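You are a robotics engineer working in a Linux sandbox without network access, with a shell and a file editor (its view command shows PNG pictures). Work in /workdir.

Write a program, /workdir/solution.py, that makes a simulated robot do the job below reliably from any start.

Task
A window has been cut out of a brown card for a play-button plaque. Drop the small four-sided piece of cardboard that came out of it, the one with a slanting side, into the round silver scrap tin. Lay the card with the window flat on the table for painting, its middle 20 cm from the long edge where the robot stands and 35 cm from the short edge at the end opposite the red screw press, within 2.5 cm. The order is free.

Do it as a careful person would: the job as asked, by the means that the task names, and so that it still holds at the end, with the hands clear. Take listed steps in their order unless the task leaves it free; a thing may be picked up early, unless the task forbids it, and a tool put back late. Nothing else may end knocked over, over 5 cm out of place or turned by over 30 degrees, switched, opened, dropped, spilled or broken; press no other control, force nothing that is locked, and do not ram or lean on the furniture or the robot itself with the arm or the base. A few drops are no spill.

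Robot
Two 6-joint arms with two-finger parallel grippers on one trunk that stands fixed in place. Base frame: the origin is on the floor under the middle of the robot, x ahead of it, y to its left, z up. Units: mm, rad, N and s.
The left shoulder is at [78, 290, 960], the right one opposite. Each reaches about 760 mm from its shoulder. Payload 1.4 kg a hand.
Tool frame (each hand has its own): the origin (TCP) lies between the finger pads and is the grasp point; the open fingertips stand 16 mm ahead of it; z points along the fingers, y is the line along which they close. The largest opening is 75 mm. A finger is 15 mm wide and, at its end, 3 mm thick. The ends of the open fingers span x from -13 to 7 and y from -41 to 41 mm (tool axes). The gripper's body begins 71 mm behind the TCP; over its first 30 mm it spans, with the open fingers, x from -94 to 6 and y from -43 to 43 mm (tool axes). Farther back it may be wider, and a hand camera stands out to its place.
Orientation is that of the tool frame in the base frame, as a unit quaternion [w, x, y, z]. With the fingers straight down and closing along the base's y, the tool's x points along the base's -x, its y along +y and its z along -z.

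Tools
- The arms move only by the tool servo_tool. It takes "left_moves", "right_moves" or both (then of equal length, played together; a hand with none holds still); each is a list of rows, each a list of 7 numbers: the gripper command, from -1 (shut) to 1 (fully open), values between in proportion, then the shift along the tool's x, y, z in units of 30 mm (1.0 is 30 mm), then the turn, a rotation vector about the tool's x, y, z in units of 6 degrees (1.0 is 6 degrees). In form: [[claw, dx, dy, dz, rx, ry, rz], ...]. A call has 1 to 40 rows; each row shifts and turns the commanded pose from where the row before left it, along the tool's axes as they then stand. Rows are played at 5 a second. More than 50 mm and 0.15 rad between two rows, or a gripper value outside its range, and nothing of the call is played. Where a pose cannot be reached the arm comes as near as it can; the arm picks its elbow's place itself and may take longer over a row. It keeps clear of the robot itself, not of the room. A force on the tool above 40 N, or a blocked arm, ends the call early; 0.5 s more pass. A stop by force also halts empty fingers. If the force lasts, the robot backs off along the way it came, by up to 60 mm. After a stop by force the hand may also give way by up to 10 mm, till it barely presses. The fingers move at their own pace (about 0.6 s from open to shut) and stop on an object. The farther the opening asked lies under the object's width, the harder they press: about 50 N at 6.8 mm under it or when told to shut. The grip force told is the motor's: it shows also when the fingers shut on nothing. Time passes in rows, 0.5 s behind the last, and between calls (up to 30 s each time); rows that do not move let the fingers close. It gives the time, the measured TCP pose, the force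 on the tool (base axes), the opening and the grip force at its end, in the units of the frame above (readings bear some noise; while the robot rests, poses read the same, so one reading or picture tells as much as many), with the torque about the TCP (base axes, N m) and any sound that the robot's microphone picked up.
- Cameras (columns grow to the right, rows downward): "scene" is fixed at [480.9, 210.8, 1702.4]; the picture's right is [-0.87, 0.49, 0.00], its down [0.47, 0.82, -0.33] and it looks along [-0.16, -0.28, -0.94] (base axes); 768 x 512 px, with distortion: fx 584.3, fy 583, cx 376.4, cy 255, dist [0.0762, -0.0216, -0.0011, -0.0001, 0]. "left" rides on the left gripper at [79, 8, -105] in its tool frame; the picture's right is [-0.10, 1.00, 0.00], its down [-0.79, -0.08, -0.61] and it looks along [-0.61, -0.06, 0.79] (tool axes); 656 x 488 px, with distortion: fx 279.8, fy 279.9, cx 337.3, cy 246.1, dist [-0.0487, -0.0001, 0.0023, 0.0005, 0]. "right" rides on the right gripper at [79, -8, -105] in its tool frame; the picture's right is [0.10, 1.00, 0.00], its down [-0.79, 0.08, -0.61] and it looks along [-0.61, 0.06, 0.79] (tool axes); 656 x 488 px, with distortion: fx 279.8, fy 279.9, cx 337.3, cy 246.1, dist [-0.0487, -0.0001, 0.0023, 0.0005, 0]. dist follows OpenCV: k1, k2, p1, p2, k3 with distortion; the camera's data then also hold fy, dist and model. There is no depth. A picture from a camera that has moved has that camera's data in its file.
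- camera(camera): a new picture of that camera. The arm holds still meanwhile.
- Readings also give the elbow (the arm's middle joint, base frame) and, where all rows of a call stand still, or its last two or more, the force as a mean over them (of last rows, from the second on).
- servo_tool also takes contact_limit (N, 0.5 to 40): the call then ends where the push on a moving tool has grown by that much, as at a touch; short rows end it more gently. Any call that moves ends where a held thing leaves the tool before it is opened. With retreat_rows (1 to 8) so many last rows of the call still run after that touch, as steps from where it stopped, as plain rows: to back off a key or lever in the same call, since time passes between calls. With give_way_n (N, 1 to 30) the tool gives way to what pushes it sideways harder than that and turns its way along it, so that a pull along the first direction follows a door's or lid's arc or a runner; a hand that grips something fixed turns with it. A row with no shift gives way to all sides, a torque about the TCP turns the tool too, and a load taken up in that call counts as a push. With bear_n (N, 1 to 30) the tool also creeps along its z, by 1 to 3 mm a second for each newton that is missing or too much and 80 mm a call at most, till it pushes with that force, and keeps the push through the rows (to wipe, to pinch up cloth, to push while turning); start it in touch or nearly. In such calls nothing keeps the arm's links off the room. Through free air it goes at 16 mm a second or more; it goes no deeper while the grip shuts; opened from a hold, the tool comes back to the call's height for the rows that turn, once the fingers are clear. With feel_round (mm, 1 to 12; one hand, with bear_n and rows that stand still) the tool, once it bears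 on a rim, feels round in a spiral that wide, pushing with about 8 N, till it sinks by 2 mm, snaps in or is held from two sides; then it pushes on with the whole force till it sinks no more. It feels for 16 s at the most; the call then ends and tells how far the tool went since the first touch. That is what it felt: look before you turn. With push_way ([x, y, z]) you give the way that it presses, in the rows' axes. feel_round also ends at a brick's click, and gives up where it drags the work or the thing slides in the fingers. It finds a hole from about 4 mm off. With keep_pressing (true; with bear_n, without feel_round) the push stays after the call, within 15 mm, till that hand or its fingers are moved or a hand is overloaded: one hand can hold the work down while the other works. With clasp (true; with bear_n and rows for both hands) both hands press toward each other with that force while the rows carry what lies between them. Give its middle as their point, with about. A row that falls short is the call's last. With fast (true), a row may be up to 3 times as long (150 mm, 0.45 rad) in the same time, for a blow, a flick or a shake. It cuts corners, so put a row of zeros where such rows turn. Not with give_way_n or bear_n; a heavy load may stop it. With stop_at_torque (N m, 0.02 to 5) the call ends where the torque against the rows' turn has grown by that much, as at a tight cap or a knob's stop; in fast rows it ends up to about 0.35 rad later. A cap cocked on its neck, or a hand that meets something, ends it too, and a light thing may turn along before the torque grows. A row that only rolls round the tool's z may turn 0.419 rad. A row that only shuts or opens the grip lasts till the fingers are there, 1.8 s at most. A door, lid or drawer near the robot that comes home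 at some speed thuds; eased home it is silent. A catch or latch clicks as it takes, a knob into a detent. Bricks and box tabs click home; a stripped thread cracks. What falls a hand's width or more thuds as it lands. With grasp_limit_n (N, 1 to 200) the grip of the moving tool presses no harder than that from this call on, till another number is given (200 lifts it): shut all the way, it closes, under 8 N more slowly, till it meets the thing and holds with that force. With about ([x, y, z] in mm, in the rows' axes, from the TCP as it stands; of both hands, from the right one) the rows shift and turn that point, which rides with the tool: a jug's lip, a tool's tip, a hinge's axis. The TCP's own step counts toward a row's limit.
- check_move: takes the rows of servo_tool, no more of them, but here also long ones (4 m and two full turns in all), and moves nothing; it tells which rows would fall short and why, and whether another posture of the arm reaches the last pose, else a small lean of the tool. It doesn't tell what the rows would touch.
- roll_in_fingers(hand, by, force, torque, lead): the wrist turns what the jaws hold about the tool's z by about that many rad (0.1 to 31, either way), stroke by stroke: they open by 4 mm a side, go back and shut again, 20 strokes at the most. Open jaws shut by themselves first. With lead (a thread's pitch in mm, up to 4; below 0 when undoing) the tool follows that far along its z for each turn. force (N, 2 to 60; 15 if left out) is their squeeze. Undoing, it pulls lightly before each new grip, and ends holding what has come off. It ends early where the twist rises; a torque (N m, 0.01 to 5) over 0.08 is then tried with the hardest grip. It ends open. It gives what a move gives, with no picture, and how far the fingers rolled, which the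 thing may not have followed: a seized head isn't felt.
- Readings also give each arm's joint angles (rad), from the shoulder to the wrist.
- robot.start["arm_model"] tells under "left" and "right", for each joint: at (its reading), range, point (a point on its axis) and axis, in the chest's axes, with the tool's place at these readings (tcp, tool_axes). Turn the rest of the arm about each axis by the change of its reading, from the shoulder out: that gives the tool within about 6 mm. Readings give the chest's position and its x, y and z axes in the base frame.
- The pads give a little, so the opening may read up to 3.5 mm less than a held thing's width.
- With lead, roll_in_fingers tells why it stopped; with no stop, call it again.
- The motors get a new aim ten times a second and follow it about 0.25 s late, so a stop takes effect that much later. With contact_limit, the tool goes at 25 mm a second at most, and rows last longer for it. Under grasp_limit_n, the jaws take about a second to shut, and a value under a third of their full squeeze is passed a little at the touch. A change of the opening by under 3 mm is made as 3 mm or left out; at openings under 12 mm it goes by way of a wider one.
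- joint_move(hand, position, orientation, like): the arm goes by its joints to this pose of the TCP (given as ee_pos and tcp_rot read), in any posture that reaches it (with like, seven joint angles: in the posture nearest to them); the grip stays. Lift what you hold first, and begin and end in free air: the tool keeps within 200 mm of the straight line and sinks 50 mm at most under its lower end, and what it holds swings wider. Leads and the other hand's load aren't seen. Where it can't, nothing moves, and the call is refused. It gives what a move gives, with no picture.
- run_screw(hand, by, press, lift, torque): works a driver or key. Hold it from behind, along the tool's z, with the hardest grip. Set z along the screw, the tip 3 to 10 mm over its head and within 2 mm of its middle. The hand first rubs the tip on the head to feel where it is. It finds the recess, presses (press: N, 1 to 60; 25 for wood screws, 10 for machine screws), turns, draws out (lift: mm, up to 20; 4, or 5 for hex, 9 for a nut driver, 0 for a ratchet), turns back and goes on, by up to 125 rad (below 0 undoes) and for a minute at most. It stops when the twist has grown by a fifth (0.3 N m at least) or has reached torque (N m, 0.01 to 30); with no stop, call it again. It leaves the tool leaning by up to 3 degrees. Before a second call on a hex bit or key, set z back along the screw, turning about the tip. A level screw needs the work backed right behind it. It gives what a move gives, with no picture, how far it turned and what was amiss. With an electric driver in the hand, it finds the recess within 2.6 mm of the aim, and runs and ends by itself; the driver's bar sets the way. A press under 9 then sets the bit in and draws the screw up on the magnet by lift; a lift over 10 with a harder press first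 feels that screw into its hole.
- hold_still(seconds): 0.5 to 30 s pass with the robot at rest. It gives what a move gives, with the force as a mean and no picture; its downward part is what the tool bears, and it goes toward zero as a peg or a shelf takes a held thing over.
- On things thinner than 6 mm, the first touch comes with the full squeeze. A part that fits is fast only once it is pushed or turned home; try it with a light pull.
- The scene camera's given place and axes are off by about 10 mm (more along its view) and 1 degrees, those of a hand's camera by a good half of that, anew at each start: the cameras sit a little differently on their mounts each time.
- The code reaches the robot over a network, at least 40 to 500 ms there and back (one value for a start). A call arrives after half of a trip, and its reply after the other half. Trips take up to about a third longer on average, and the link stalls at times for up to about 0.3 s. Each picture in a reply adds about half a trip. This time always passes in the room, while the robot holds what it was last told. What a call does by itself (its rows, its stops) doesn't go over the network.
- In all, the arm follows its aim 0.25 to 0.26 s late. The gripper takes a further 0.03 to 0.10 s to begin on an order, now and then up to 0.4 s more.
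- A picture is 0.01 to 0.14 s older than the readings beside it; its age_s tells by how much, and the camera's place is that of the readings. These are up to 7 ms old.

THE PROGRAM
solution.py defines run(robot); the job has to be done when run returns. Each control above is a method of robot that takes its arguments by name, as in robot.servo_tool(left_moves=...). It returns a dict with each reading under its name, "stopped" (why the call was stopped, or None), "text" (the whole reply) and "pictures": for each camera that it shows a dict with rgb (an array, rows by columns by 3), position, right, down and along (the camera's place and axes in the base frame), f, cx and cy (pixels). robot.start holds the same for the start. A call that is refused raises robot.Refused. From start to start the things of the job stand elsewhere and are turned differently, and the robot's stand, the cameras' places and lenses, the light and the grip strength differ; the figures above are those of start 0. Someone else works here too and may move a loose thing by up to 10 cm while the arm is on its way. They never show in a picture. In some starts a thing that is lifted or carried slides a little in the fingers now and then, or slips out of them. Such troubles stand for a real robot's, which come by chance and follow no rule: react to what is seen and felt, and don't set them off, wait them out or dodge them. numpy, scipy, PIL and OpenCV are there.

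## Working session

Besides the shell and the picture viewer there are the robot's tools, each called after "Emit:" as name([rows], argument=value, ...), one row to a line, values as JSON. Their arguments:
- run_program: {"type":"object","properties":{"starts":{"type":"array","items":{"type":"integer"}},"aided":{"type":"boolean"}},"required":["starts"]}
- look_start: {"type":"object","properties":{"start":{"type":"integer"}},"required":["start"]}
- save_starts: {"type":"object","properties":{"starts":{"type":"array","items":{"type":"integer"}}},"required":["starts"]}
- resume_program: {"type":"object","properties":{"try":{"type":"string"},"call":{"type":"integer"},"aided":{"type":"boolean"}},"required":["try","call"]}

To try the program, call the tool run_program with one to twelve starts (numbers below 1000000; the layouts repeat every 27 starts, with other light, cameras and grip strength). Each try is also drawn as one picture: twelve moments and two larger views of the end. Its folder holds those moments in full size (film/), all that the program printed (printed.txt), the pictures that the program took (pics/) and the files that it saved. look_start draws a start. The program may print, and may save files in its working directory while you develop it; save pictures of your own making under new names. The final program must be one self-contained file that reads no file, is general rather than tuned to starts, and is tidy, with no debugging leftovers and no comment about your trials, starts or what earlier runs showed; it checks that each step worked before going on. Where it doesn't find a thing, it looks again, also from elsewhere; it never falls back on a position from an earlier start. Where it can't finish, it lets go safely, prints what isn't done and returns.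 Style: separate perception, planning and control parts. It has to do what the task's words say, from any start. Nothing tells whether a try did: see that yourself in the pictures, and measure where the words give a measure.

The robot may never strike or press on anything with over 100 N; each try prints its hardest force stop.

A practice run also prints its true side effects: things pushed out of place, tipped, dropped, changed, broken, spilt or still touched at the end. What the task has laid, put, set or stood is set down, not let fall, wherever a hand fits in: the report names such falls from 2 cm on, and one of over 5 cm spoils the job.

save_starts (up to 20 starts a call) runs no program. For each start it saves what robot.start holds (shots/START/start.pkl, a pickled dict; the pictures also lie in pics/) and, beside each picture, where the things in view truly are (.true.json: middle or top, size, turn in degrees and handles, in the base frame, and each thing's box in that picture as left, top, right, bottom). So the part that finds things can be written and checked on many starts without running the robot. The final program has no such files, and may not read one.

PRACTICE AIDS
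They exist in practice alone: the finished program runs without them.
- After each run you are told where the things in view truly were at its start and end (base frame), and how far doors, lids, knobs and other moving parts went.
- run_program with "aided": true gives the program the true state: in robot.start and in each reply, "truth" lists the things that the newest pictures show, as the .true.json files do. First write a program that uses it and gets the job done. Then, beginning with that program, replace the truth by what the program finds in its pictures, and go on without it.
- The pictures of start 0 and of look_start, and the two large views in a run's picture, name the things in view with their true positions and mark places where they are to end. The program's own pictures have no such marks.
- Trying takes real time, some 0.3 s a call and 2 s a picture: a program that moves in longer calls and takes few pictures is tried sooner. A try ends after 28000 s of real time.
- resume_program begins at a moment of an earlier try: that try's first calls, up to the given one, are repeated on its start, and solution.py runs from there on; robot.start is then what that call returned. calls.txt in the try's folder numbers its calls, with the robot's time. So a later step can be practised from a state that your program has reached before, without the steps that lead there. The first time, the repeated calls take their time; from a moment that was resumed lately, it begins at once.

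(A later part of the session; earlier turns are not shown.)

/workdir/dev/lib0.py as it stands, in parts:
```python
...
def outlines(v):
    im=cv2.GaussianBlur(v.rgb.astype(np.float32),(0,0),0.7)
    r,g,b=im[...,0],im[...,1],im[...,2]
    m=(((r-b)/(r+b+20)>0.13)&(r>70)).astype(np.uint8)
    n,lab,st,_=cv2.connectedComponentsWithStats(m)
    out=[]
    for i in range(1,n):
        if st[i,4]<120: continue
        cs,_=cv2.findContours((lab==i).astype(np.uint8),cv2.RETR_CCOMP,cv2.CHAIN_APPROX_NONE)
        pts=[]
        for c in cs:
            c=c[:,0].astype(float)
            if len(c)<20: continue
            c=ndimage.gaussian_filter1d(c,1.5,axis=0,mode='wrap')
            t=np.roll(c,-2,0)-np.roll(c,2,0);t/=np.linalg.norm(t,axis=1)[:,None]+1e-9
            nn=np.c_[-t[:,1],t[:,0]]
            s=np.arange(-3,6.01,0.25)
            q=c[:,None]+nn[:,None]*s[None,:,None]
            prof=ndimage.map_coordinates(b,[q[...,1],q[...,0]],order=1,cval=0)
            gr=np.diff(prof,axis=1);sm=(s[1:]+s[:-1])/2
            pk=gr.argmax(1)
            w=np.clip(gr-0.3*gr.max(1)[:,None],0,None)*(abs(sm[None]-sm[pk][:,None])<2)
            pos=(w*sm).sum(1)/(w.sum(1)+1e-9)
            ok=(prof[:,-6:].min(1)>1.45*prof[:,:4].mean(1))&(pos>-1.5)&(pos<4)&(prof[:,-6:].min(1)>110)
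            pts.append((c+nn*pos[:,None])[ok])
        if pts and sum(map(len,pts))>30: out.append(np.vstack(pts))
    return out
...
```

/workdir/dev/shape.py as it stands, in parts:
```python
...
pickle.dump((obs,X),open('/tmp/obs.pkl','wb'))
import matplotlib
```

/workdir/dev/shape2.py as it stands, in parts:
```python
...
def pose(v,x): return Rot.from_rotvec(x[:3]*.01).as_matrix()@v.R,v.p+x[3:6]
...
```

View /workdir/view/a.jpg

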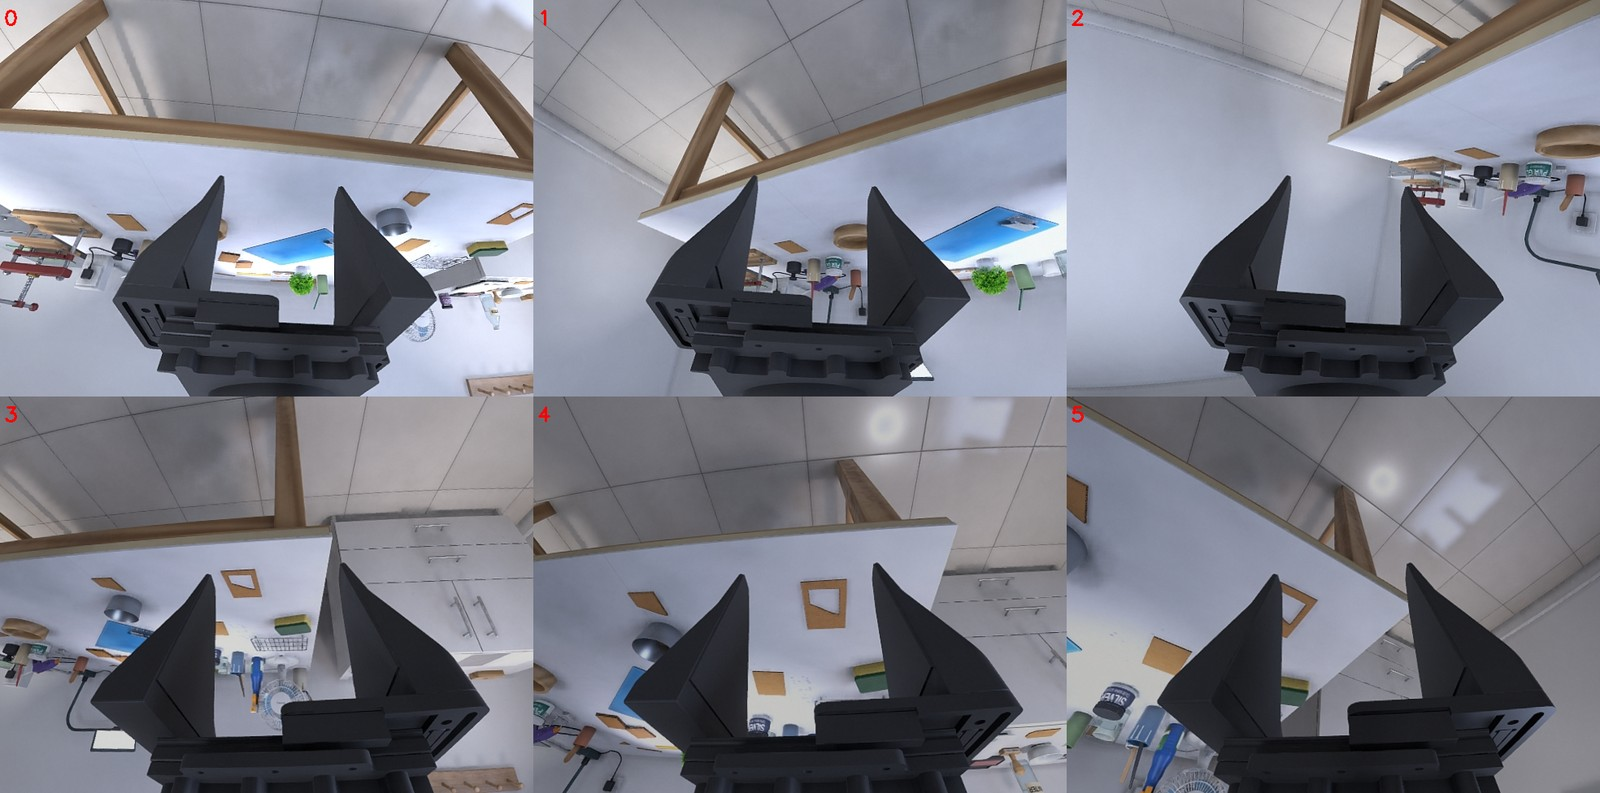

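```bash
cd /workdir; mkdir -p src; cat > src/a_head.py <<'E'
"""Drop the cardboard cut-out into the scrap tin and lay the window card at its place.

Parts: things and geometry, perception, planning, control, the job.
Units are mm, rad, N and s; places are in the robot's base frame.
"""
from dataclasses import dataclass

import cv2
import numpy as np
from scipy import ndimage
from scipy.optimize import least_squares
from scipy.spatial.transform import Rotation

# ======================================================================================
# The things of the job and the hand
# ======================================================================================

# Outlines about each thing's middle: outer ones run anticlockwise, the window clockwise.
CUT_OUT = [np.array([[-29.5, -24.6], [2.1, -24.6], [8.7, -13.2], [24.2, 10.4],
                     [29.4, 23.6], [-28.0, 24.7]])]
WINDOW_CARD = [np.array([[-54.0, -36.2], [53.9, -35.7], [54.2, 34.3], [-54.2, 36.2]]),
               np.array([[-36.8, 23.7], [19.2, 22.6], [14.8, 10.4], [-0.4, -12.6],
                         [-7.5, -24.7], [-38.4, -24.5]])]
THICKNESS = 2.5
TIN_RADIUS, TIN_HEIGHT = 39.0, 42.0

FROM_LONG_EDGE, FROM_SHORT_EDGE, TOLERANCE = 200.0, 350.0, 25.0

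FULL_OPENING = 75.0
TIP = np.array([0.0, 0.0, 16.0])              # between the fingertips, tool frame
TIP_CORNER = np.array([5.3, 39.5, 16.0])      # of an open finger, as its camera sees it
SIDES = {"left": 1.0, "right": -1.0}
UP = np.array([0.0, 0.0, 1.0])
deg = np.radians


# ======================================================================================
# Geometry
# ======================================================================================

def turn(rotvec):
    return Rotation.from_rotvec(rotvec).as_matrix()


def rotvec_of(matrix):
    return Rotation.from_matrix(matrix).as_rotvec()


def turn2(angle):
    c, s = np.cos(angle), np.sin(angle)
    return np.array([[c, -s], [s, c]])


def heading(vector):
    return np.arctan2(vector[1], vector[0])


def wrap(angle):
    return (angle + np.pi) % (2 * np.pi) - np.pi


def norm(vector):
    return np.linalg.norm(vector, axis=-1)


@dataclass
class Pose:
    R: np.ndarray
    p: np.ndarray

    def __matmul__(self, other):
        return Pose(self.R @ other.R, self.R @ other.p + self.p)

    def inverse(self):
        return Pose(self.R.T, -self.R.T @ self.p)

    def apply(self, points):
        return points @ self.R.T + self.p

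    def shifted(self, shift):
        return Pose(self.R, self.p + shift)


def turn_about(point, rotvec):
    R = turn(rotvec)
    return Pose(R, point - R @ point)


def sides_of(loops):
    """Start and end points of all sides of these polygons."""
    return np.vstack(loops), np.vstack([np.roll(loop, -1, axis=0) for loop in loops])


def offsets_from_sides(points, starts, ends):
    """Signed distance of each point from the nearest of these 2-d segments."""
    length = norm(ends - starts)
    way = (ends - starts) / length[:, None]
    d = points[:, None] - starts[None]
    along = (d * way).sum(axis=2)
    across = d[..., 0] * way[:, 1] - d[..., 1] * way[:, 0]
    distance = np.hypot(across, np.maximum(0.0, np.maximum(-along, along - length)))
    nearest = np.arange(len(points)), distance.argmin(axis=1)
    return np.copysign(distance[nearest], across[nearest])


def points_round(loop, step):
    return np.vstack([np.linspace(a, b, max(1, int(norm(b - a) / step)), endpoint=False)
                      for a, b in zip(*sides_of([loop]))])


@dataclass
class Flat:
    """A piece of cardboard lying on the table."""
    shape: list
    xy: np.ndarray
    yaw: float
    mirrored: bool = False

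    def place(self, local):
        return (np.asarray(local) * [1.0, -1.0 if self.mirrored else 1.0]) @ turn2(self.yaw).T + self.xy

    def loops(self):
        return [self.place(loop[::-1] if self.mirrored else loop) for loop in self.shape]


@dataclass
class Edge:
    """An edge of the table top: the line inward . xy = offset."""
    inward: np.ndarray
    offset: float

    def distance(self, xy):
        return xy @ self.inward - self.offset


E
cat > src/b_perception.py <<'E'
# ======================================================================================
# Perception
# ======================================================================================

class View:
    """A picture with the pose of its camera (axes: right, down, along)."""

    def __init__(self, picture):
        self.rgb = np.asarray(picture["rgb"], np.float32)
        self.f = picture["f"]
        self.K = np.array([[self.f, 0.0, picture["cx"]],
                           [0.0, picture.get("fy", self.f), picture["cy"]], [0.0, 0.0, 1.0]])
        self.dist = np.array(picture.get("dist", np.zeros(5)), float)
        axes = np.array([picture["right"], picture["down"], picture["along"]], float).T
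        self.pose = Pose(turn(rotvec_of(axes)), np.array(picture["position"], float))
        self.smooth = cv2.GaussianBlur(self.rgb, (0, 0), 0.7)
        self.outlines = brown_outlines(self)

    def rays(self, pixels):
        """Pixels as undistorted points at depth 1."""
        until = (cv2.TERM_CRITERIA_COUNT | cv2.TERM_CRITERIA_EPS, 30, 1e-9)
        pixels = np.asarray(pixels, float).reshape(-1, 1, 2)
        return cv2.undistortPointsIter(pixels, self.K, self.dist, None, None, until).reshape(-1, 2)

    def on_plane(self, rays, z):
        """Where the rays meet the level plane at height z; far away if they don't."""
        ways = np.c_[rays, np.ones(len(rays))] @ self.pose.R.T
        reach = (self.pose.p[2] - z) / np.maximum(-ways[:, 2], 1e-3)
        return self.pose.p[:2] + ways[:, :2] * reach[:, None]

    def pixels(self, points):
        """Pixels of these points; those beyond the lens's field come out off the picture."""
        local = self.pose.inverse().apply(points)
        x, y = (local[:, :2] / np.maximum(local[:, 2:], 1e-3)).T
        k1, k2, p1, p2, k3 = self.dist
        r2 = np.minimum(x * x + y * y, 9.0)
        gain = 1.0 + r2 * (k1 + r2 * (k2 + r2 * k3))
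        bent = np.c_[x * gain + 2 * p1 * x * y + p2 * (r2 + 2 * x * x),
                     y * gain + p1 * (r2 + 2 * y * y) + 2 * p2 * x * y]
        field = 1.3 * norm(self.K[:2, 2]) / self.f
        return np.where((r2 < field ** 2)[:, None], bent * np.diag(self.K)[:2] + self.K[:2, 2], -99.0)

    def colours(self, pixels):
        """Colours at these pixels; black off the picture."""
        where = [pixels[..., 1], pixels[..., 0]]
        return np.stack([ndimage.map_coordinates(self.smooth[..., k], where, order=1)
                         for k in range(3)], axis=-1)


def warmth(rgb):
    return (rgb[..., 0] - rgb[..., 2]) / (rgb[..., 0] + rgb[..., 2] + 20.0)


def normals_of(curve):
    tangent = np.roll(curve, -2, axis=0) - np.roll(curve, 2, axis=0)
    return np.c_[-tangent[:, 1], tangent[:, 0]] / (norm(tangent)[:, None] + 1e-9)


# ---------------------------------------------------------------------------- cardboard

def brown_outlines(view):
    """For each brown patch, the rays through its boundary where that borders on the pale table."""
    brown = (warmth(view.smooth) > 0.13) & (view.smooth[..., 0] > 70)
    count, labels, stats, _ = cv2.connectedComponentsWithStats(brown.astype(np.uint8))
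    outlines = []
    for label in range(1, count):
        if stats[label, cv2.CC_STAT_AREA] < 120:
            continue
        contours, _ = cv2.findContours((labels == label).astype(np.uint8),
                                       cv2.RETR_CCOMP, cv2.CHAIN_APPROX_NONE)
        parts = [sharp_boundary(view, c[:, 0].astype(float)) for c in contours if len(c) >= 20]
        if sum(map(len, parts)) >= 40:
            outlines.append(view.rays(np.vstack(parts)))
    return outlines


def sharp_boundary(view, contour):
    """Moves a contour's points onto the rise in blue from the cardboard to the table."""
    contour = ndimage.gaussian_filter1d(contour, 1.5, axis=0, mode="wrap")
    normals = normals_of(contour)
    steps = np.arange(-3.0, 6.01, 0.25)
    blue = view.colours(contour[:, None] + normals[:, None] * steps[:, None])[..., 2]
    rise, middles = np.diff(blue, axis=1), steps[1:] - 0.125
    near_peak = abs(middles - middles[rise.argmax(axis=1)][:, None]) < 2.0
    weight = np.clip(rise - 0.3 * rise.max(axis=1, keepdims=True), 0.0, None) * near_peak
    shift = weight @ middles / (weight.sum(axis=1) + 1e-9)
    beyond = blue[:, -6:].min(axis=1)
    clear = (beyond > 1.45 * blue[:, :4].mean(axis=1)) & (beyond > 100) & (shift > -1.5) & (shift < 4.0)
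    return (contour + normals * shift[:, None])[clear]


def silhouette(flat, camera, table_z):
    """The flat's sides as the camera sees them: the lower rim of those that face it."""
    starts, ends = sides_of(flat.loops())
    way, to_camera = ends - starts, camera.p[:2] - starts
    facing = to_camera[:, 0] * way[:, 1] > to_camera[:, 1] * way[:, 0]
    z = table_z + np.where(facing, 0.0, THICKNESS)
    seen = [(np.c_[xy, z] - camera.p) @ camera.R for xy in (starts, ends)]
    return [s[:, :2] / np.maximum(s[:, 2:], 1.0) for s in seen]


def rough_matches(points, shape):
    """The best few placings of the shape on these table points, by a search over a grid."""
    cells = np.stack(np.meshgrid(*[np.arange(-130.0, 131.0, 2.0)] * 2, indexing="ij"), axis=-1)
    gap = abs(offsets_from_sides(cells.reshape(-1, 2), *sides_of(shape))).reshape(cells.shape[:2])
    gap = np.minimum(gap, 8.0)
    points = points[::max(1, len(points) // 60)]
    middle = points.mean(axis=0)
    shifts = np.stack(np.meshgrid(*[np.arange(-32.0, 33.0, 4.0)] * 2), axis=-1).reshape(-1, 2)
    matches = []
    for mirrored in (False, True):
        flip = np.array([1.0, -1.0 if mirrored else 1.0])
        for yaw in deg(np.arange(-180.0, 180.0, 6.0)):
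            local = ((points - middle) @ turn2(yaw) * flip)[None] + shifts[:, None]
            index = np.clip(np.rint((local + 130.0) / 2.0).astype(int), 0, len(gap) - 1)
            cost = gap[index[..., 0], index[..., 1]].mean(axis=1)
            xy = middle - turn2(yaw) @ (shifts[cost.argmin()] * flip)
            matches.append((cost.min(), Flat(shape, xy, yaw, mirrored)))
    best = []
    for cost, flat in sorted(matches, key=lambda match: match[0]):
        if cost < 4.5 and all(flat.mirrored != other.mirrored or abs(wrap(flat.yaw - other.yaw)) > 0.4
                              for other in best):
            best.append(flat)
    return best[:3]


@dataclass
class Sighting:
    """A flat fitted to an outline, with what that tells of the camera's lean and the table."""
    flat: Flat
    outline: np.ndarray
    lean: np.ndarray
    table_z: float
    misfit: float = np.inf


def fit_flats(view, sightings, lean_sd, height_sd):
    """Fits the flats' places, the camera's lean and the table's height to the outlines together."""
    lean, table_z = sightings[0].lean, sightings[0].table_z
    outlines = [s.outline[::max(1, len(s.outline) // 200)] for s in sightings]

    def unpack(x):
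        camera = Pose(turn([x[0] / 100, x[1] / 100, 0.0]) @ view.pose.R, view.pose.p)
        flats = [Flat(s.flat.shape, place[:2], place[2] / 50, s.flat.mirrored)
                 for s, place in zip(sightings, x[3:].reshape(-1, 3))]
        return camera, table_z + x[2], flats

    def misses(x):
        camera, z, flats = unpack(x)
        return [view.f * offsets_from_sides(outline, *silhouette(flat, camera, z))
                for flat, outline in zip(flats, outlines)]

    def residuals(x, scale):
        miss = np.concatenate(misses(x))
        robust = np.sign(miss) * np.sqrt(np.log1p((miss / scale) ** 2))
        return np.r_[0.6 * robust, x[:2] / 100 / lean_sd, x[2] / height_sd]

    x = np.r_[lean[:2] * 100, 0.0, np.concatenate([[*s.flat.xy, s.flat.yaw * 50] for s in sightings])]
    for scale in (3.0, 0.5):
        x = least_squares(residuals, x, args=(scale,), method="lm", diff_step=1e-6,
                          xtol=1e-5, ftol=1e-4, max_nfev=400).x
    camera, z, flats = unpack(x)
    fitted = []
    for sighting, flat, miss in zip(sightings, flats, misses(x)):
        whole = np.mean(abs(miss) < 1.0) > 0.75 and is_covered(view, flat, sighting.outline, camera, z)
        fitted.append(Sighting(flat, sighting.outline, np.r_[x[:2] / 100, 0.0], z,
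                               np.minimum(abs(miss), 2.0).mean() if whole else np.inf))
    return fitted


def is_covered(view, flat, outline, camera, table_z):
    """Whether most of each of the flat's loops shows in the outline."""
    for loop in flat.loops():
        rim = points_round(loop, 4.0)
        seen = (np.c_[rim, np.full(len(rim), table_z + THICKNESS / 2)] - camera.p) @ camera.R
        gap = norm((seen[:, :2] / seen[:, 2:])[:, None] - outline[None]).min(axis=1)
        if np.mean(gap * seen[:, 2] < 1.5 + 2.0 * seen[:, 2] / view.f) < 0.6:
            return False
    return True


def find_flat(view, shape, table_z, lean_sd, height_sd):
    """The sighting of this shape that fits best, or None. Without table_z, its size gives that."""
    area = cv2.contourArea(shape[0].astype(np.float32))
    best = None
    for outline in view.outlines:
        z = view.pose.p[2] - 100.0 if table_z is None else table_z
        points = view.on_plane(outline, z)
        share = cv2.contourArea(cv2.convexHull(points.astype(np.float32))) / area
        if table_z is None:
            z = view.pose.p[2] - 100.0 / np.sqrt(max(share, 1e-9))
            points, share = view.on_plane(outline, z), 1.0
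        if not (0.5 < share < 1.7 and 500.0 < z < 950.0 and norm(points.mean(axis=0)) < 1000.0):
            continue
        for flat in rough_matches(points, shape):
            fitted, = fit_flats(view, [Sighting(flat, outline, np.zeros(3), z)], lean_sd, height_sd)
            plausible = abs(fitted.table_z - z) < 4 * height_sd and norm(fitted.lean) < 4 * lean_sd + 0.02
            if plausible and fitted.misfit < (best.misfit if best else 0.6):
                best = fitted
    return best


# ---------------------------------------------------------------------------- fingertips

def find_fingertip(brightness, guess):
    """The end of the dark finger that points up the picture near this pixel, or None."""
    zoom = 4
    left, top = int(guess[0]) - 45, int(guess[1]) - 45
    window = cv2.resize(brightness[top:top + 110, left:left + 90], None, fx=zoom, fy=zoom,
                        interpolation=cv2.INTER_CUBIC)
    finger, ground = np.percentile(window[-10 * zoom:], 10), np.percentile(window, 65)
    count, labels, stats, _ = cv2.connectedComponentsWithStats(
        (window < 0.55 * finger + 0.45 * ground).astype(np.uint8))
    if count < 2 or ground < 1.5 * finger:
        return None
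    rows, columns = np.nonzero(labels == 1 + stats[1:, cv2.CC_STAT_AREA].argmax())
    end = rows < rows.min() + 2 * zoom
    lower = (rows > rows.min() + 9 * zoom) & (rows <= rows.min() + 10 * zoom)
    if rows.min() == 0 or np.ptp(columns[end]) > 9 * zoom or not 4 < lower.sum() / zoom ** 2 < 18:
        return None
    return np.array([left + (columns[end].mean() + 0.5) / zoom - 0.5, top + rows.min() / zoom - 0.5])


def mount_from_fingertips(views, nominal):
    """The camera's pose in the tool frame, from pictures of the open fingers; None if unclear."""
    view = views[-1]
    brightness = np.max([v.smooth.max(axis=2) for v in views], axis=0)
    corners = TIP_CORNER * [[1, -1, 1], [1, 1, 1]]
    expected = nominal.inverse().apply(corners)
    tips = [find_fingertip(brightness, view.K[:2] @ point / point[2]) for point in expected]
    if tips[0] is None or tips[1] is None:
        return None
    rays = view.rays(tips)

    def mount(x):
        return nominal @ Pose(turn(x[:3] * deg(0.4)), x[3:] * [4.0, 4.0, 6.0])

    def residuals(x):
        seen = mount(x).inverse().apply(corners)
        return np.r_[(seen[:, :2] / seen[:, 2:] - rays).ravel() * view.f / 0.25, x]

    fit = least_squares(residuals, np.zeros(6))
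    return mount(fit.x) if norm(fit.fun) < 6.5 else None


E
cat > dev/t1.py <<'E'
import sys,pickle,json,time
exec(open('/workdir/src/a_head.py').read()+open('/workdir/src/b_perception.py').read())
np.set_printoptions(suppress=True,linewidth=200,precision=2)
def q2R(q): return Rotation.from_quat([q[1],q[2],q[3],q[0]]).as_matrix()
def load(s):
    d=pickle.load(open(f'/workdir/shots/{s}/start.pkl','rb'))
    T={t['name']:t for c in ('scene','left','right') for t in json.load(open(f'/workdir/shots/{s}/pics/000_{c}.true.json'))['things']}
    return d,T
if __name__=='__main__':
  for s in range(40):
    d,T=load(s);v=View(d['pictures']['scene']);t0=time.time();out=[]
    for sh,n in((CUT_OUT,'cardboard cut-out'),(WINDOW_CARD,'window card')):
        f=find_flat(v,sh,None,deg(.6),40)
        out.append('None' if f is None else f"{(f.flat.xy-T[n]['centre'][:2]).round()} {np.degrees(f.flat.yaw):.1f} {'M' if f.flat.mirrored else ''} z{f.table_z:.0f} m{f.misfit:.2f}")
    for side in SIDES:
        v=View(d['pictures'][side]);tool=Pose(q2R(d[side+'_tcp_rot']),np.array(d[side+'_ee_pos']));nom=tool.inverse()@v.pose
        m=mount_from_fingertips([v],nom)
        out.append('None' if m is None else str((m.p-nom.p).round()))
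        for sh in (CUT_OUT,WINDOW_CARD):
            f=find_flat(v,sh,760,deg(3),15);out.append('-' if f is None else 'M' if f.flat.mirrored else 'ok')
    print(s,*out,f'{time.time()-t0:.1f}s')
E
python3 dev/t1.py
```

```text
0 [ -2. -12.] -0.4  z766 m0.07 [  3. -10.] -0.6  z765 m0.13 None ok ok [-0.  4. -3.] ok ok 1.0s
1 [9. 3.] 0.4  z764 m0.07 [8. 4.] 0.6  z763 m0.12 [ 2.  1. -1.] ok ok [4. 2. 2.] ok ok 1.1s
2 [  2. -13.] -0.7  z753 m0.11 [  5. -14.] -0.7  z751 m0.13 [ 3.  3. -5.] ok - [ 5.  5. -5.] ok ok 1.0s
3 [-12.   2.] -0.2  z762 m0.10 [-4.  4.] -0.1  z758 m0.13 [  6.   5. -12.] ok ok [1. 4. 1.] ok ok 0.9s
4 [-0. 21.] -0.2  z770 m0.10 [-2. 14.] -0.4  z774 m0.13 [-1. -4. -2.] ok ok [2. 4. 6.] ok ok 1.0s
5 [ -1. -15.] -0.2  z743 m0.08 [ 0. -9.] -0.1  z735 m0.13 [-1.  5. -5.] ok ok [-2. -0.  0.] ok ok 1.0s
6 None [ 10. -13.] -0.0  z773 m0.15 None ok ok [-3. -2.  6.] ok ok 0.9s
7 [-21. -31.] -1.0  z772 m0.08 [-14. -28.] -1.1  z767 m0.12 [-4.  1.  6.] - - [-9.  2.  8.] ok ok 1.2s
8 [  4. -12.] 0.1  z762 m0.08 [ 2. -6.] 0.4  z761 m0.11 [-12.  -4.   5.] - - [-5.  1. 11.] ok ok 1.1s
9 [-7.  1.] -0.6  z742 m0.11 [-1.  3.] -0.5  z740 m0.15 [10. -0. -4.] ok ok [ 5. -7. -6.] ok ok 0.9s
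10 [-10.  13.] 0.3  z764 m0.09 [-8. 16.] 0.1  z770 m0.11 [ 5. -2. -6.] ok ok None ok ok 1.1s
11 [-16. -13.] 0.6  z748 m0.08 [-13.  -8.] 0.4  z745 m0.15 [ 0.  0. -3.] ok ok [-1.  2.  4.] ok ok 0.9s
12 [-9. -5.] 0.3  z731 m0.07 [-6. -4.] 0.3  z740 m0.14 [-6. -0.  4.] ok - [ 5.  1. -3.] ok - 0.8s
13 [-15.   2.] 0.1  z754 m0.13 [-11.  -1.] -0.2  z759 m0.15 [ 3.  7. -2.] ok - [-7. -5. -1.] ok ok 1.0s
14 [-11.   5.] 0.2  z761 m0.10 [-14.   6.] 0.1  z758 m0.13 [ 4. -1. -0.] ok - [-3.  7.  2.] ok ok 0.8s
15 [ 15. -15.] -1.8  z759 m0.11 [ 23. -16.] -1.0  z756 m0.12 [-4. -6. -1.] M - [ 4. 11.  0.] ok - 1.0s
16 [  9. -19.] -0.6  z767 m0.06 [ 11. -15.] -0.4  z764 m0.11 [-5.  1.  4.] ok ok [ 0. -4.  2.] ok ok 0.9s
17 [ 5. -9.] 0.5  z745 m0.06 [ 2. -4.] 0.4  z749 m0.13 [-4. -4.  7.] ok ok [ 3. -5. -5.] ok ok 0.7s
18 [ 2. -3.] 0.1  z748 m0.14 [0. 0.] 0.3  z741 m0.12 None - - [ 6. -4. -4.] ok ok 0.6s
19 [3. 2.] -0.3  z754 m0.08 [5. 1.] -0.3  z757 m0.11 [-2. -1.  1.] - - [-6. -1.  9.] ok - 0.7s
20 [-10.   9.] -0.0  z738 m0.09 [-8. 12.] -0.0  z750 m0.17 [ 4. -0.  8.] ok ok [-8.  0. 18.] ok - 0.9s
21 [-11.  22.] -0.9  z745 m0.09 [-5. 23.] -0.8  z749 m0.12 None - - [ 3.  1. -3.] ok ok 0.7s
22 [13.  1.] -0.2  z754 m0.09 [12. -3.] 0.0  z752 m0.12 [-0. -2.  3.] - - [-6.  1. 13.] ok ok 0.7s
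23 [ -3. -21.] 0.1  z763 m0.08 None [-3. -3.  9.] ok ok [-7. -4. -0.] ok ok 1.1s
24 [ 1. -3.] -0.3  z743 m0.08 [ 4. -3.] -0.3  z737 m0.12 [ 6. -3. -3.] ok ok [ 9. -5. -9.] - - 0.8s
25 [-2.  5.] -0.4  z760 m0.11 [-2.  5.] -0.1  z756 m0.15 None - ok None ok ok 0.6s
26 [  6. -10.] 0.2  z765 m0.08 [  5. -10.] 0.3  z767 m0.10 [ 4. -0. -6.] - - [-3. -2.  6.] ok ok 0.8s
27 [2. 3.] 0.0  z764 m0.09 [3. 0.] 0.2  z764 m0.11 [-7.  3.  3.] ok ok [ 3.  4. -1.] ok - 0.7s
28 [-18.  12.] -0.8  z763 m0.08 [-10.  11.] -1.1  z766 m0.11 [ 1.  6. -1.] ok - [ 4. -5. -2.] ok ok 1.1s
29 [ 8. -6.] -0.4  z747 m0.06 [15. -0.] -0.5  z759 m0.12 [ 2.  6. -3.] ok - [-3. -1. -4.] ok ok 1.0s
30 [-2. -7.] -1.4  z756 m0.09 [ 6. -5.] -1.3  z753 m0.16 [ 2. -1.  1.] ok ok [  5.   1. -16.] ok ok 1.0s
31 [ -3. -17.] 0.0  z745 m0.09 None [ 3. -2.  1.] ok ok [-15.  -4.   4.] ok ok 0.9s
32 [ 11. -14.] -0.2  z770 m0.09 [ 12. -10.] 0.1  z761 m0.10 [ 6. -1. -6.] ok ok [ 1. -0. -5.] ok ok 1.0s
33 [-10. -10.] 0.4  z777 m0.09 [-9. -8.] 0.4  z773 m0.14 [ 4.  2. -1.] ok ok [ 9.  4. -7.] - - 0.5s
34 [-17.  11.] 0.4  z749 m0.10 [-19.   7.] 0.4  z753 m0.13 [-4. -1. -2.] ok - [ 0. -5.  1.] ok ok 0.9s
35 [-7.  5.] 0.4  z755 m0.09 [-7.  1.] 0.3  z755 m0.13 [ 0. -4. -0.] - - [-3. -2.  4.] ok ok 0.7s
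36 [-5. 13.] -0.6  z745 m0.08 None [ 3.  2. -9.] ok ok [ 0. -0.  0.] ok - 0.8s
37 [10.  0.] -0.1  z783 m0.09 [10.  1.] 0.1  z778 m0.11 None ok ok [-2. -3.  3.] ok ok 0.8s
38 [-9. 12.] -0.4  z767 m0.09 [-6.  0.] -0.3  z762 m0.10 None ok ok [-4. -3. -9.] ok - 0.7s
39 [-31. -13.] -0.6  z755 m0.10 [-24. -10.] -0.8  z747 m0.13 [ 2. -2. -1.] ok - None ok ok 1.1s
```

```bash
cd /workdir; cat > dev/t2.py <<'E'
from t1 import *
for side in SIDES:
  E=[]
  for s in range(40):
    d,T=load(s)
    v=View(d['pictures'][side]);tool=Pose(q2R(d[side+'_tcp_rot']),np.array(d[side+'_ee_pos']));nom=tool.inverse()@v.pose
    m=mount_from_fingertips([v],nom)
    if m is None: continue
    v.pose=tool@m
    S=[find_flat(v,sh,760,deg(3),15) for sh in (CUT_OUT,WINDOW_CARD)]
    if any(f is None for f in S): continue
    singles=[np.r_[np.degrees(f.lean[:2]),f.table_z-760] for f in S]
    S=fit_flats(v,S,deg(3),15)
    a,b=[np.array(T[n]['centre'][:2]) for n in ('cardboard cut-out','window card')]
    yaw=heading(b-a)-heading(S[1].flat.xy-S[0].flat.xy)
    mid=np.r_[(S[1].flat.xy+S[0].flat.xy)/2,S[0].table_z]
    G=Pose(np.eye(3),np.r_[(a+b)/2,760]-mid)@turn_about(mid,UP*yaw)@turn_about(v.pose.p,S[0].lean)
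    true=G@tool
    r=np.degrees(rotvec_of(G.R));dp=true.p-tool.p
    am=d['arm_model'][side];A=np.array(am['axis'])[4:].T;off=np.linalg.solve(A,deg(r))
    pred=sum(np.cross(A[:,i]*off[i],np.array(am['tcp'])-am['point'][4+i]) for i in range(3))
    E.append(np.r_[np.degrees(off),dp,pred,dp-pred,singles[0]-np.r_[np.degrees(S[0].lean[:2]),S[0].table_z-760],singles[1]-np.r_[np.degrees(S[0].lean[:2]),S[0].table_z-760],norm(S[1].flat.xy-S[0].flat.xy)-norm(b-a)])
  E=np.array(E);print(side,len(E),'cols: wrist offsets(3) dp(3) pred(3) rest(3) piece-only err(3) card-only err(3) dist');print(E.mean(0).round(1),'\n',E.std(0).round(1));print(E[:8,:12].round(1))
# FK check
L=pickle.load(open('/workdir/runs/005_start18/log.pkl','rb'))
E
cd dev; python3 t2.py; python3 - <<'E'
from t1 import *
d,T=load(0);am=d['arm_model']['right']
def fk(q):
    P=Pose(np.eye(3),np.zeros(3))
    for i in range(7): P=P@turn_about(np.array(am['point'][i]),np.array(am['axis'][i])*(q[i]-am['at'][i]))
    return P@Pose(np.array(am['tool_axes']).T,np.array(am['tcp']))
for q,p,r in (([0.593, 0.927, 0.0, 1.19, 0.962, 1.658, 0.761],[428.3, -32.4, 798.3],[0.051, 0.085, 0.995, -0.015]),([0.469, 0.75, 0.0, 0.85, 1.529, 1.566, 0.469],[416.7, -95.9, 965.3],[0.004, 0.0, 1.0, 0.005])):
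    P=fk(q);print(P.p+[0,0,960]-p,np.degrees(rotvec_of(P.R.T@q2R(r))))
E
```

```text
left 18 cols: wrist offsets(3) dp(3) pred(3) rest(3) piece-only err(3) card-only err(3) dist
[ 0.   0.2  0.  -0.5  7.5  4.1  0.5  1.5 -0.2 -1.   6.   4.3  0.2 -0.8  2.   0.1  0.2 -1.1  5. ] 
 [2.3 1.7 2.9 1.1 4.8 1.8 9.4 6.4 1.9 9.5 5.7 2.5 0.3 0.4 3.9 0.4 0.2 1.7 0.8]
[[ -0.4   3.2  -2.4   0.1   6.3   3.6   6.4   8.7  -1.6  -6.3  -2.3   5.2]
 [  0.7  -1.    1.4  -1.3  12.4   1.2  -4.1  -1.1   0.9   2.8  13.4   0.3]
 [ -3.5  -1.2   1.6  -1.8   0.3   3.9  13.4  -7.8  -2.5 -15.1   8.    6.4]
 [  2.1  -1.7  -0.3  -1.7  12.4   3.4 -10.1   0.6   2.    8.4  11.9   1.4]
 [  1.5   1.5  -5.7   0.7  10.4   4.7  -3.1  11.5   0.4   3.9  -1.1   4.3]
 [ -2.6   1.7  -0.7   1.   -2.2   5.   11.9  -0.   -2.5 -10.9  -2.2   7.4]
 [  2.4   2.    1.6   1.5  12.9   3.   -5.7   8.7   0.7   7.2   4.2   2.3]
 [  0.1  -0.5   2.3  -1.5   6.8   3.2  -1.2  -2.8   0.3  -0.3   9.6   2.9]]
right 28 cols: wrist offsets(3) dp(3) pred(3) rest(3) piece-only err(3) card-only err(3) dist
[ 0.   1.   0.1 -2.4 -0.2  5.9  1.6 -2.7 -0.5 -4.   2.5  6.4  0.  -0.7  3.4  0.2 -0.1  3.6  2.6] 
 [ 2.6  1.   1.5  2.7  5.2  2.3  9.2  6.4  1.7 10.8  3.3  3.   0.6  0.6  3.3  0.1  0.1  2.   0.8]
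[[  0.4   1.    1.5  -2.2  -0.8   7.4  -0.2  -2.3  -0.1  -2.1   1.5   7.5]
 [ -0.4   1.    0.8  -2.6   2.1   5.6   2.8  -1.4  -0.6  -5.4   3.5   6.2]
 [ -1.2   0.5  -1.7  -2.    1.6   4.9   5.   -0.4  -1.   -7.    2.1   5.8]
 [ -3.    1.1   0.7  -2.2   1.6   5.2  12.8  -0.2  -2.4 -15.    1.8   7.7]
 [  1.6   1.7  -0.8   2.3  -6.    2.9  -1.1  -8.8  -0.1   3.5   2.8   3. ]
 [ -1.8   1.7  -1.4  -3.1   6.2   6.4   8.9  -2.2  -1.8 -12.    8.4   8.2]
 [ -1.2   1.5   1.1  -1.2   3.3   1.5   6.5  -0.2  -1.4  -7.7   3.5   2.9]
 [  1.9   0.9  -1.7  -2.5  -2.9   6.   -5.5  -7.7   0.9   3.1   4.8   5.2]]
[ 0.24 -0.23  0.28] [ 0.07  0.07 -0.02]
[ 0.05 -0.13 -0.02] [-0.    0.06  0.01]
```

```bash
cd /workdir/dev; sed -i 's/^import matplotlib//' shape.py; cp lib0.py lib0_gamma.py
python3 - <<'E'
s=open('lib0.py').read()
s=s.replace("    m=(((r-b)","    lin=cv2.GaussianBlur(255*(v.rgb[...,2].astype(np.float32)/255)**2.2,(0,0),0.7)\n    m=(((r-b)")
s=s.replace("gr=np.diff(prof,axis=1)","gr=np.diff(ndimage.map_coordinates(lin,[q[...,1],q[...,0]],order=1,cval=0),axis=1)")
open('lib0.py','w').write(s)
E
python3 shape.py; python3 shape2.py
```

```text
90
80 ['e7', 'e12', '0left', '1left', '11left', '13left', '16left', '27left', '33left', '38left']
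4502.997911967521 [[[-29.56, -24.69], [2.17, -24.68], [8.83, -13.0], [24.29, 10.37], [29.43, 23.69], [-28.02, 24.75]], [[-54.04, -36.29], [54.01, -35.78], [54.35, 34.44], [-54.26, 36.33]], [[-36.82, 23.68], [19.13, 22.59], [14.73, 10.42], [-0.96, -13.26], [-7.53, -24.55], [-38.34, -24.41]], 2.59, -0.06, 0.09]
e1 [ 336. -104. 1069.] [-0.4 -0.4 -1.6  1.2  5.7  2.6] 0.09
e2 [ 338. -103. 1014.] [-0.6 -0.2 -1.6  0.7  5.6  2.1] 0.1
e3 [ 338. -103.  973.] [ 0.7  8.4 -1.9 32.5 -0.2 16.6] 0.46
e5 [ 338. -103. 1000.] [-0.5 -0.3 -1.5  0.9  5.8  1.9] 0.09
e6 [ 280. -102. 1004.] [-0.6 -0.4 -1.6  0.1  5.2  2. ] 0.1
e9 [ 328.  -65. 1006.] [-0.6 -0.4 -1.6  0.8  5.7  2.1] 0.09
e10 [ 345. -139. 1000.] [-0.6 -0.  -1.3 -3.   5.6  3. ] 0.07
e15 [ 314. -111.  985.] [-0.6  0.  -1.4 -1.1  5.7  3.3] 0.09
e 8 mean [-0.4  0.8 -1.6  4.   4.9  4.2] sd [ 0.4  2.9  0.2 10.8  1.9  4.7] max [ 0.7  8.4  1.9 32.5  5.8 16.6]
scene 35 mean [ 0.3 -0.   0.2  2.4 -2.2  0.3] sd [ 0.6  0.4  0.5  5.   5.9 10. ] max [ 1.3  1.   1.4 12.2 16.4 21.9]
left 15 mean [ 0.6 -0.7  0.3 -3.1 -1.1 -0.3] sd [1.4 2.7 2.9 5.8 6.9 8. ] max [ 3.1  4.6  6.7 14.6 11.6 15.7]
right 22 mean [-0.5 -1.5  0.4 -1.9  2.1 -2.1] sd [1.4 1.5 1.5 6.4 4.5 6. ] max [ 3.2  3.7  2.6 16.7 10.3 14.6]
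```

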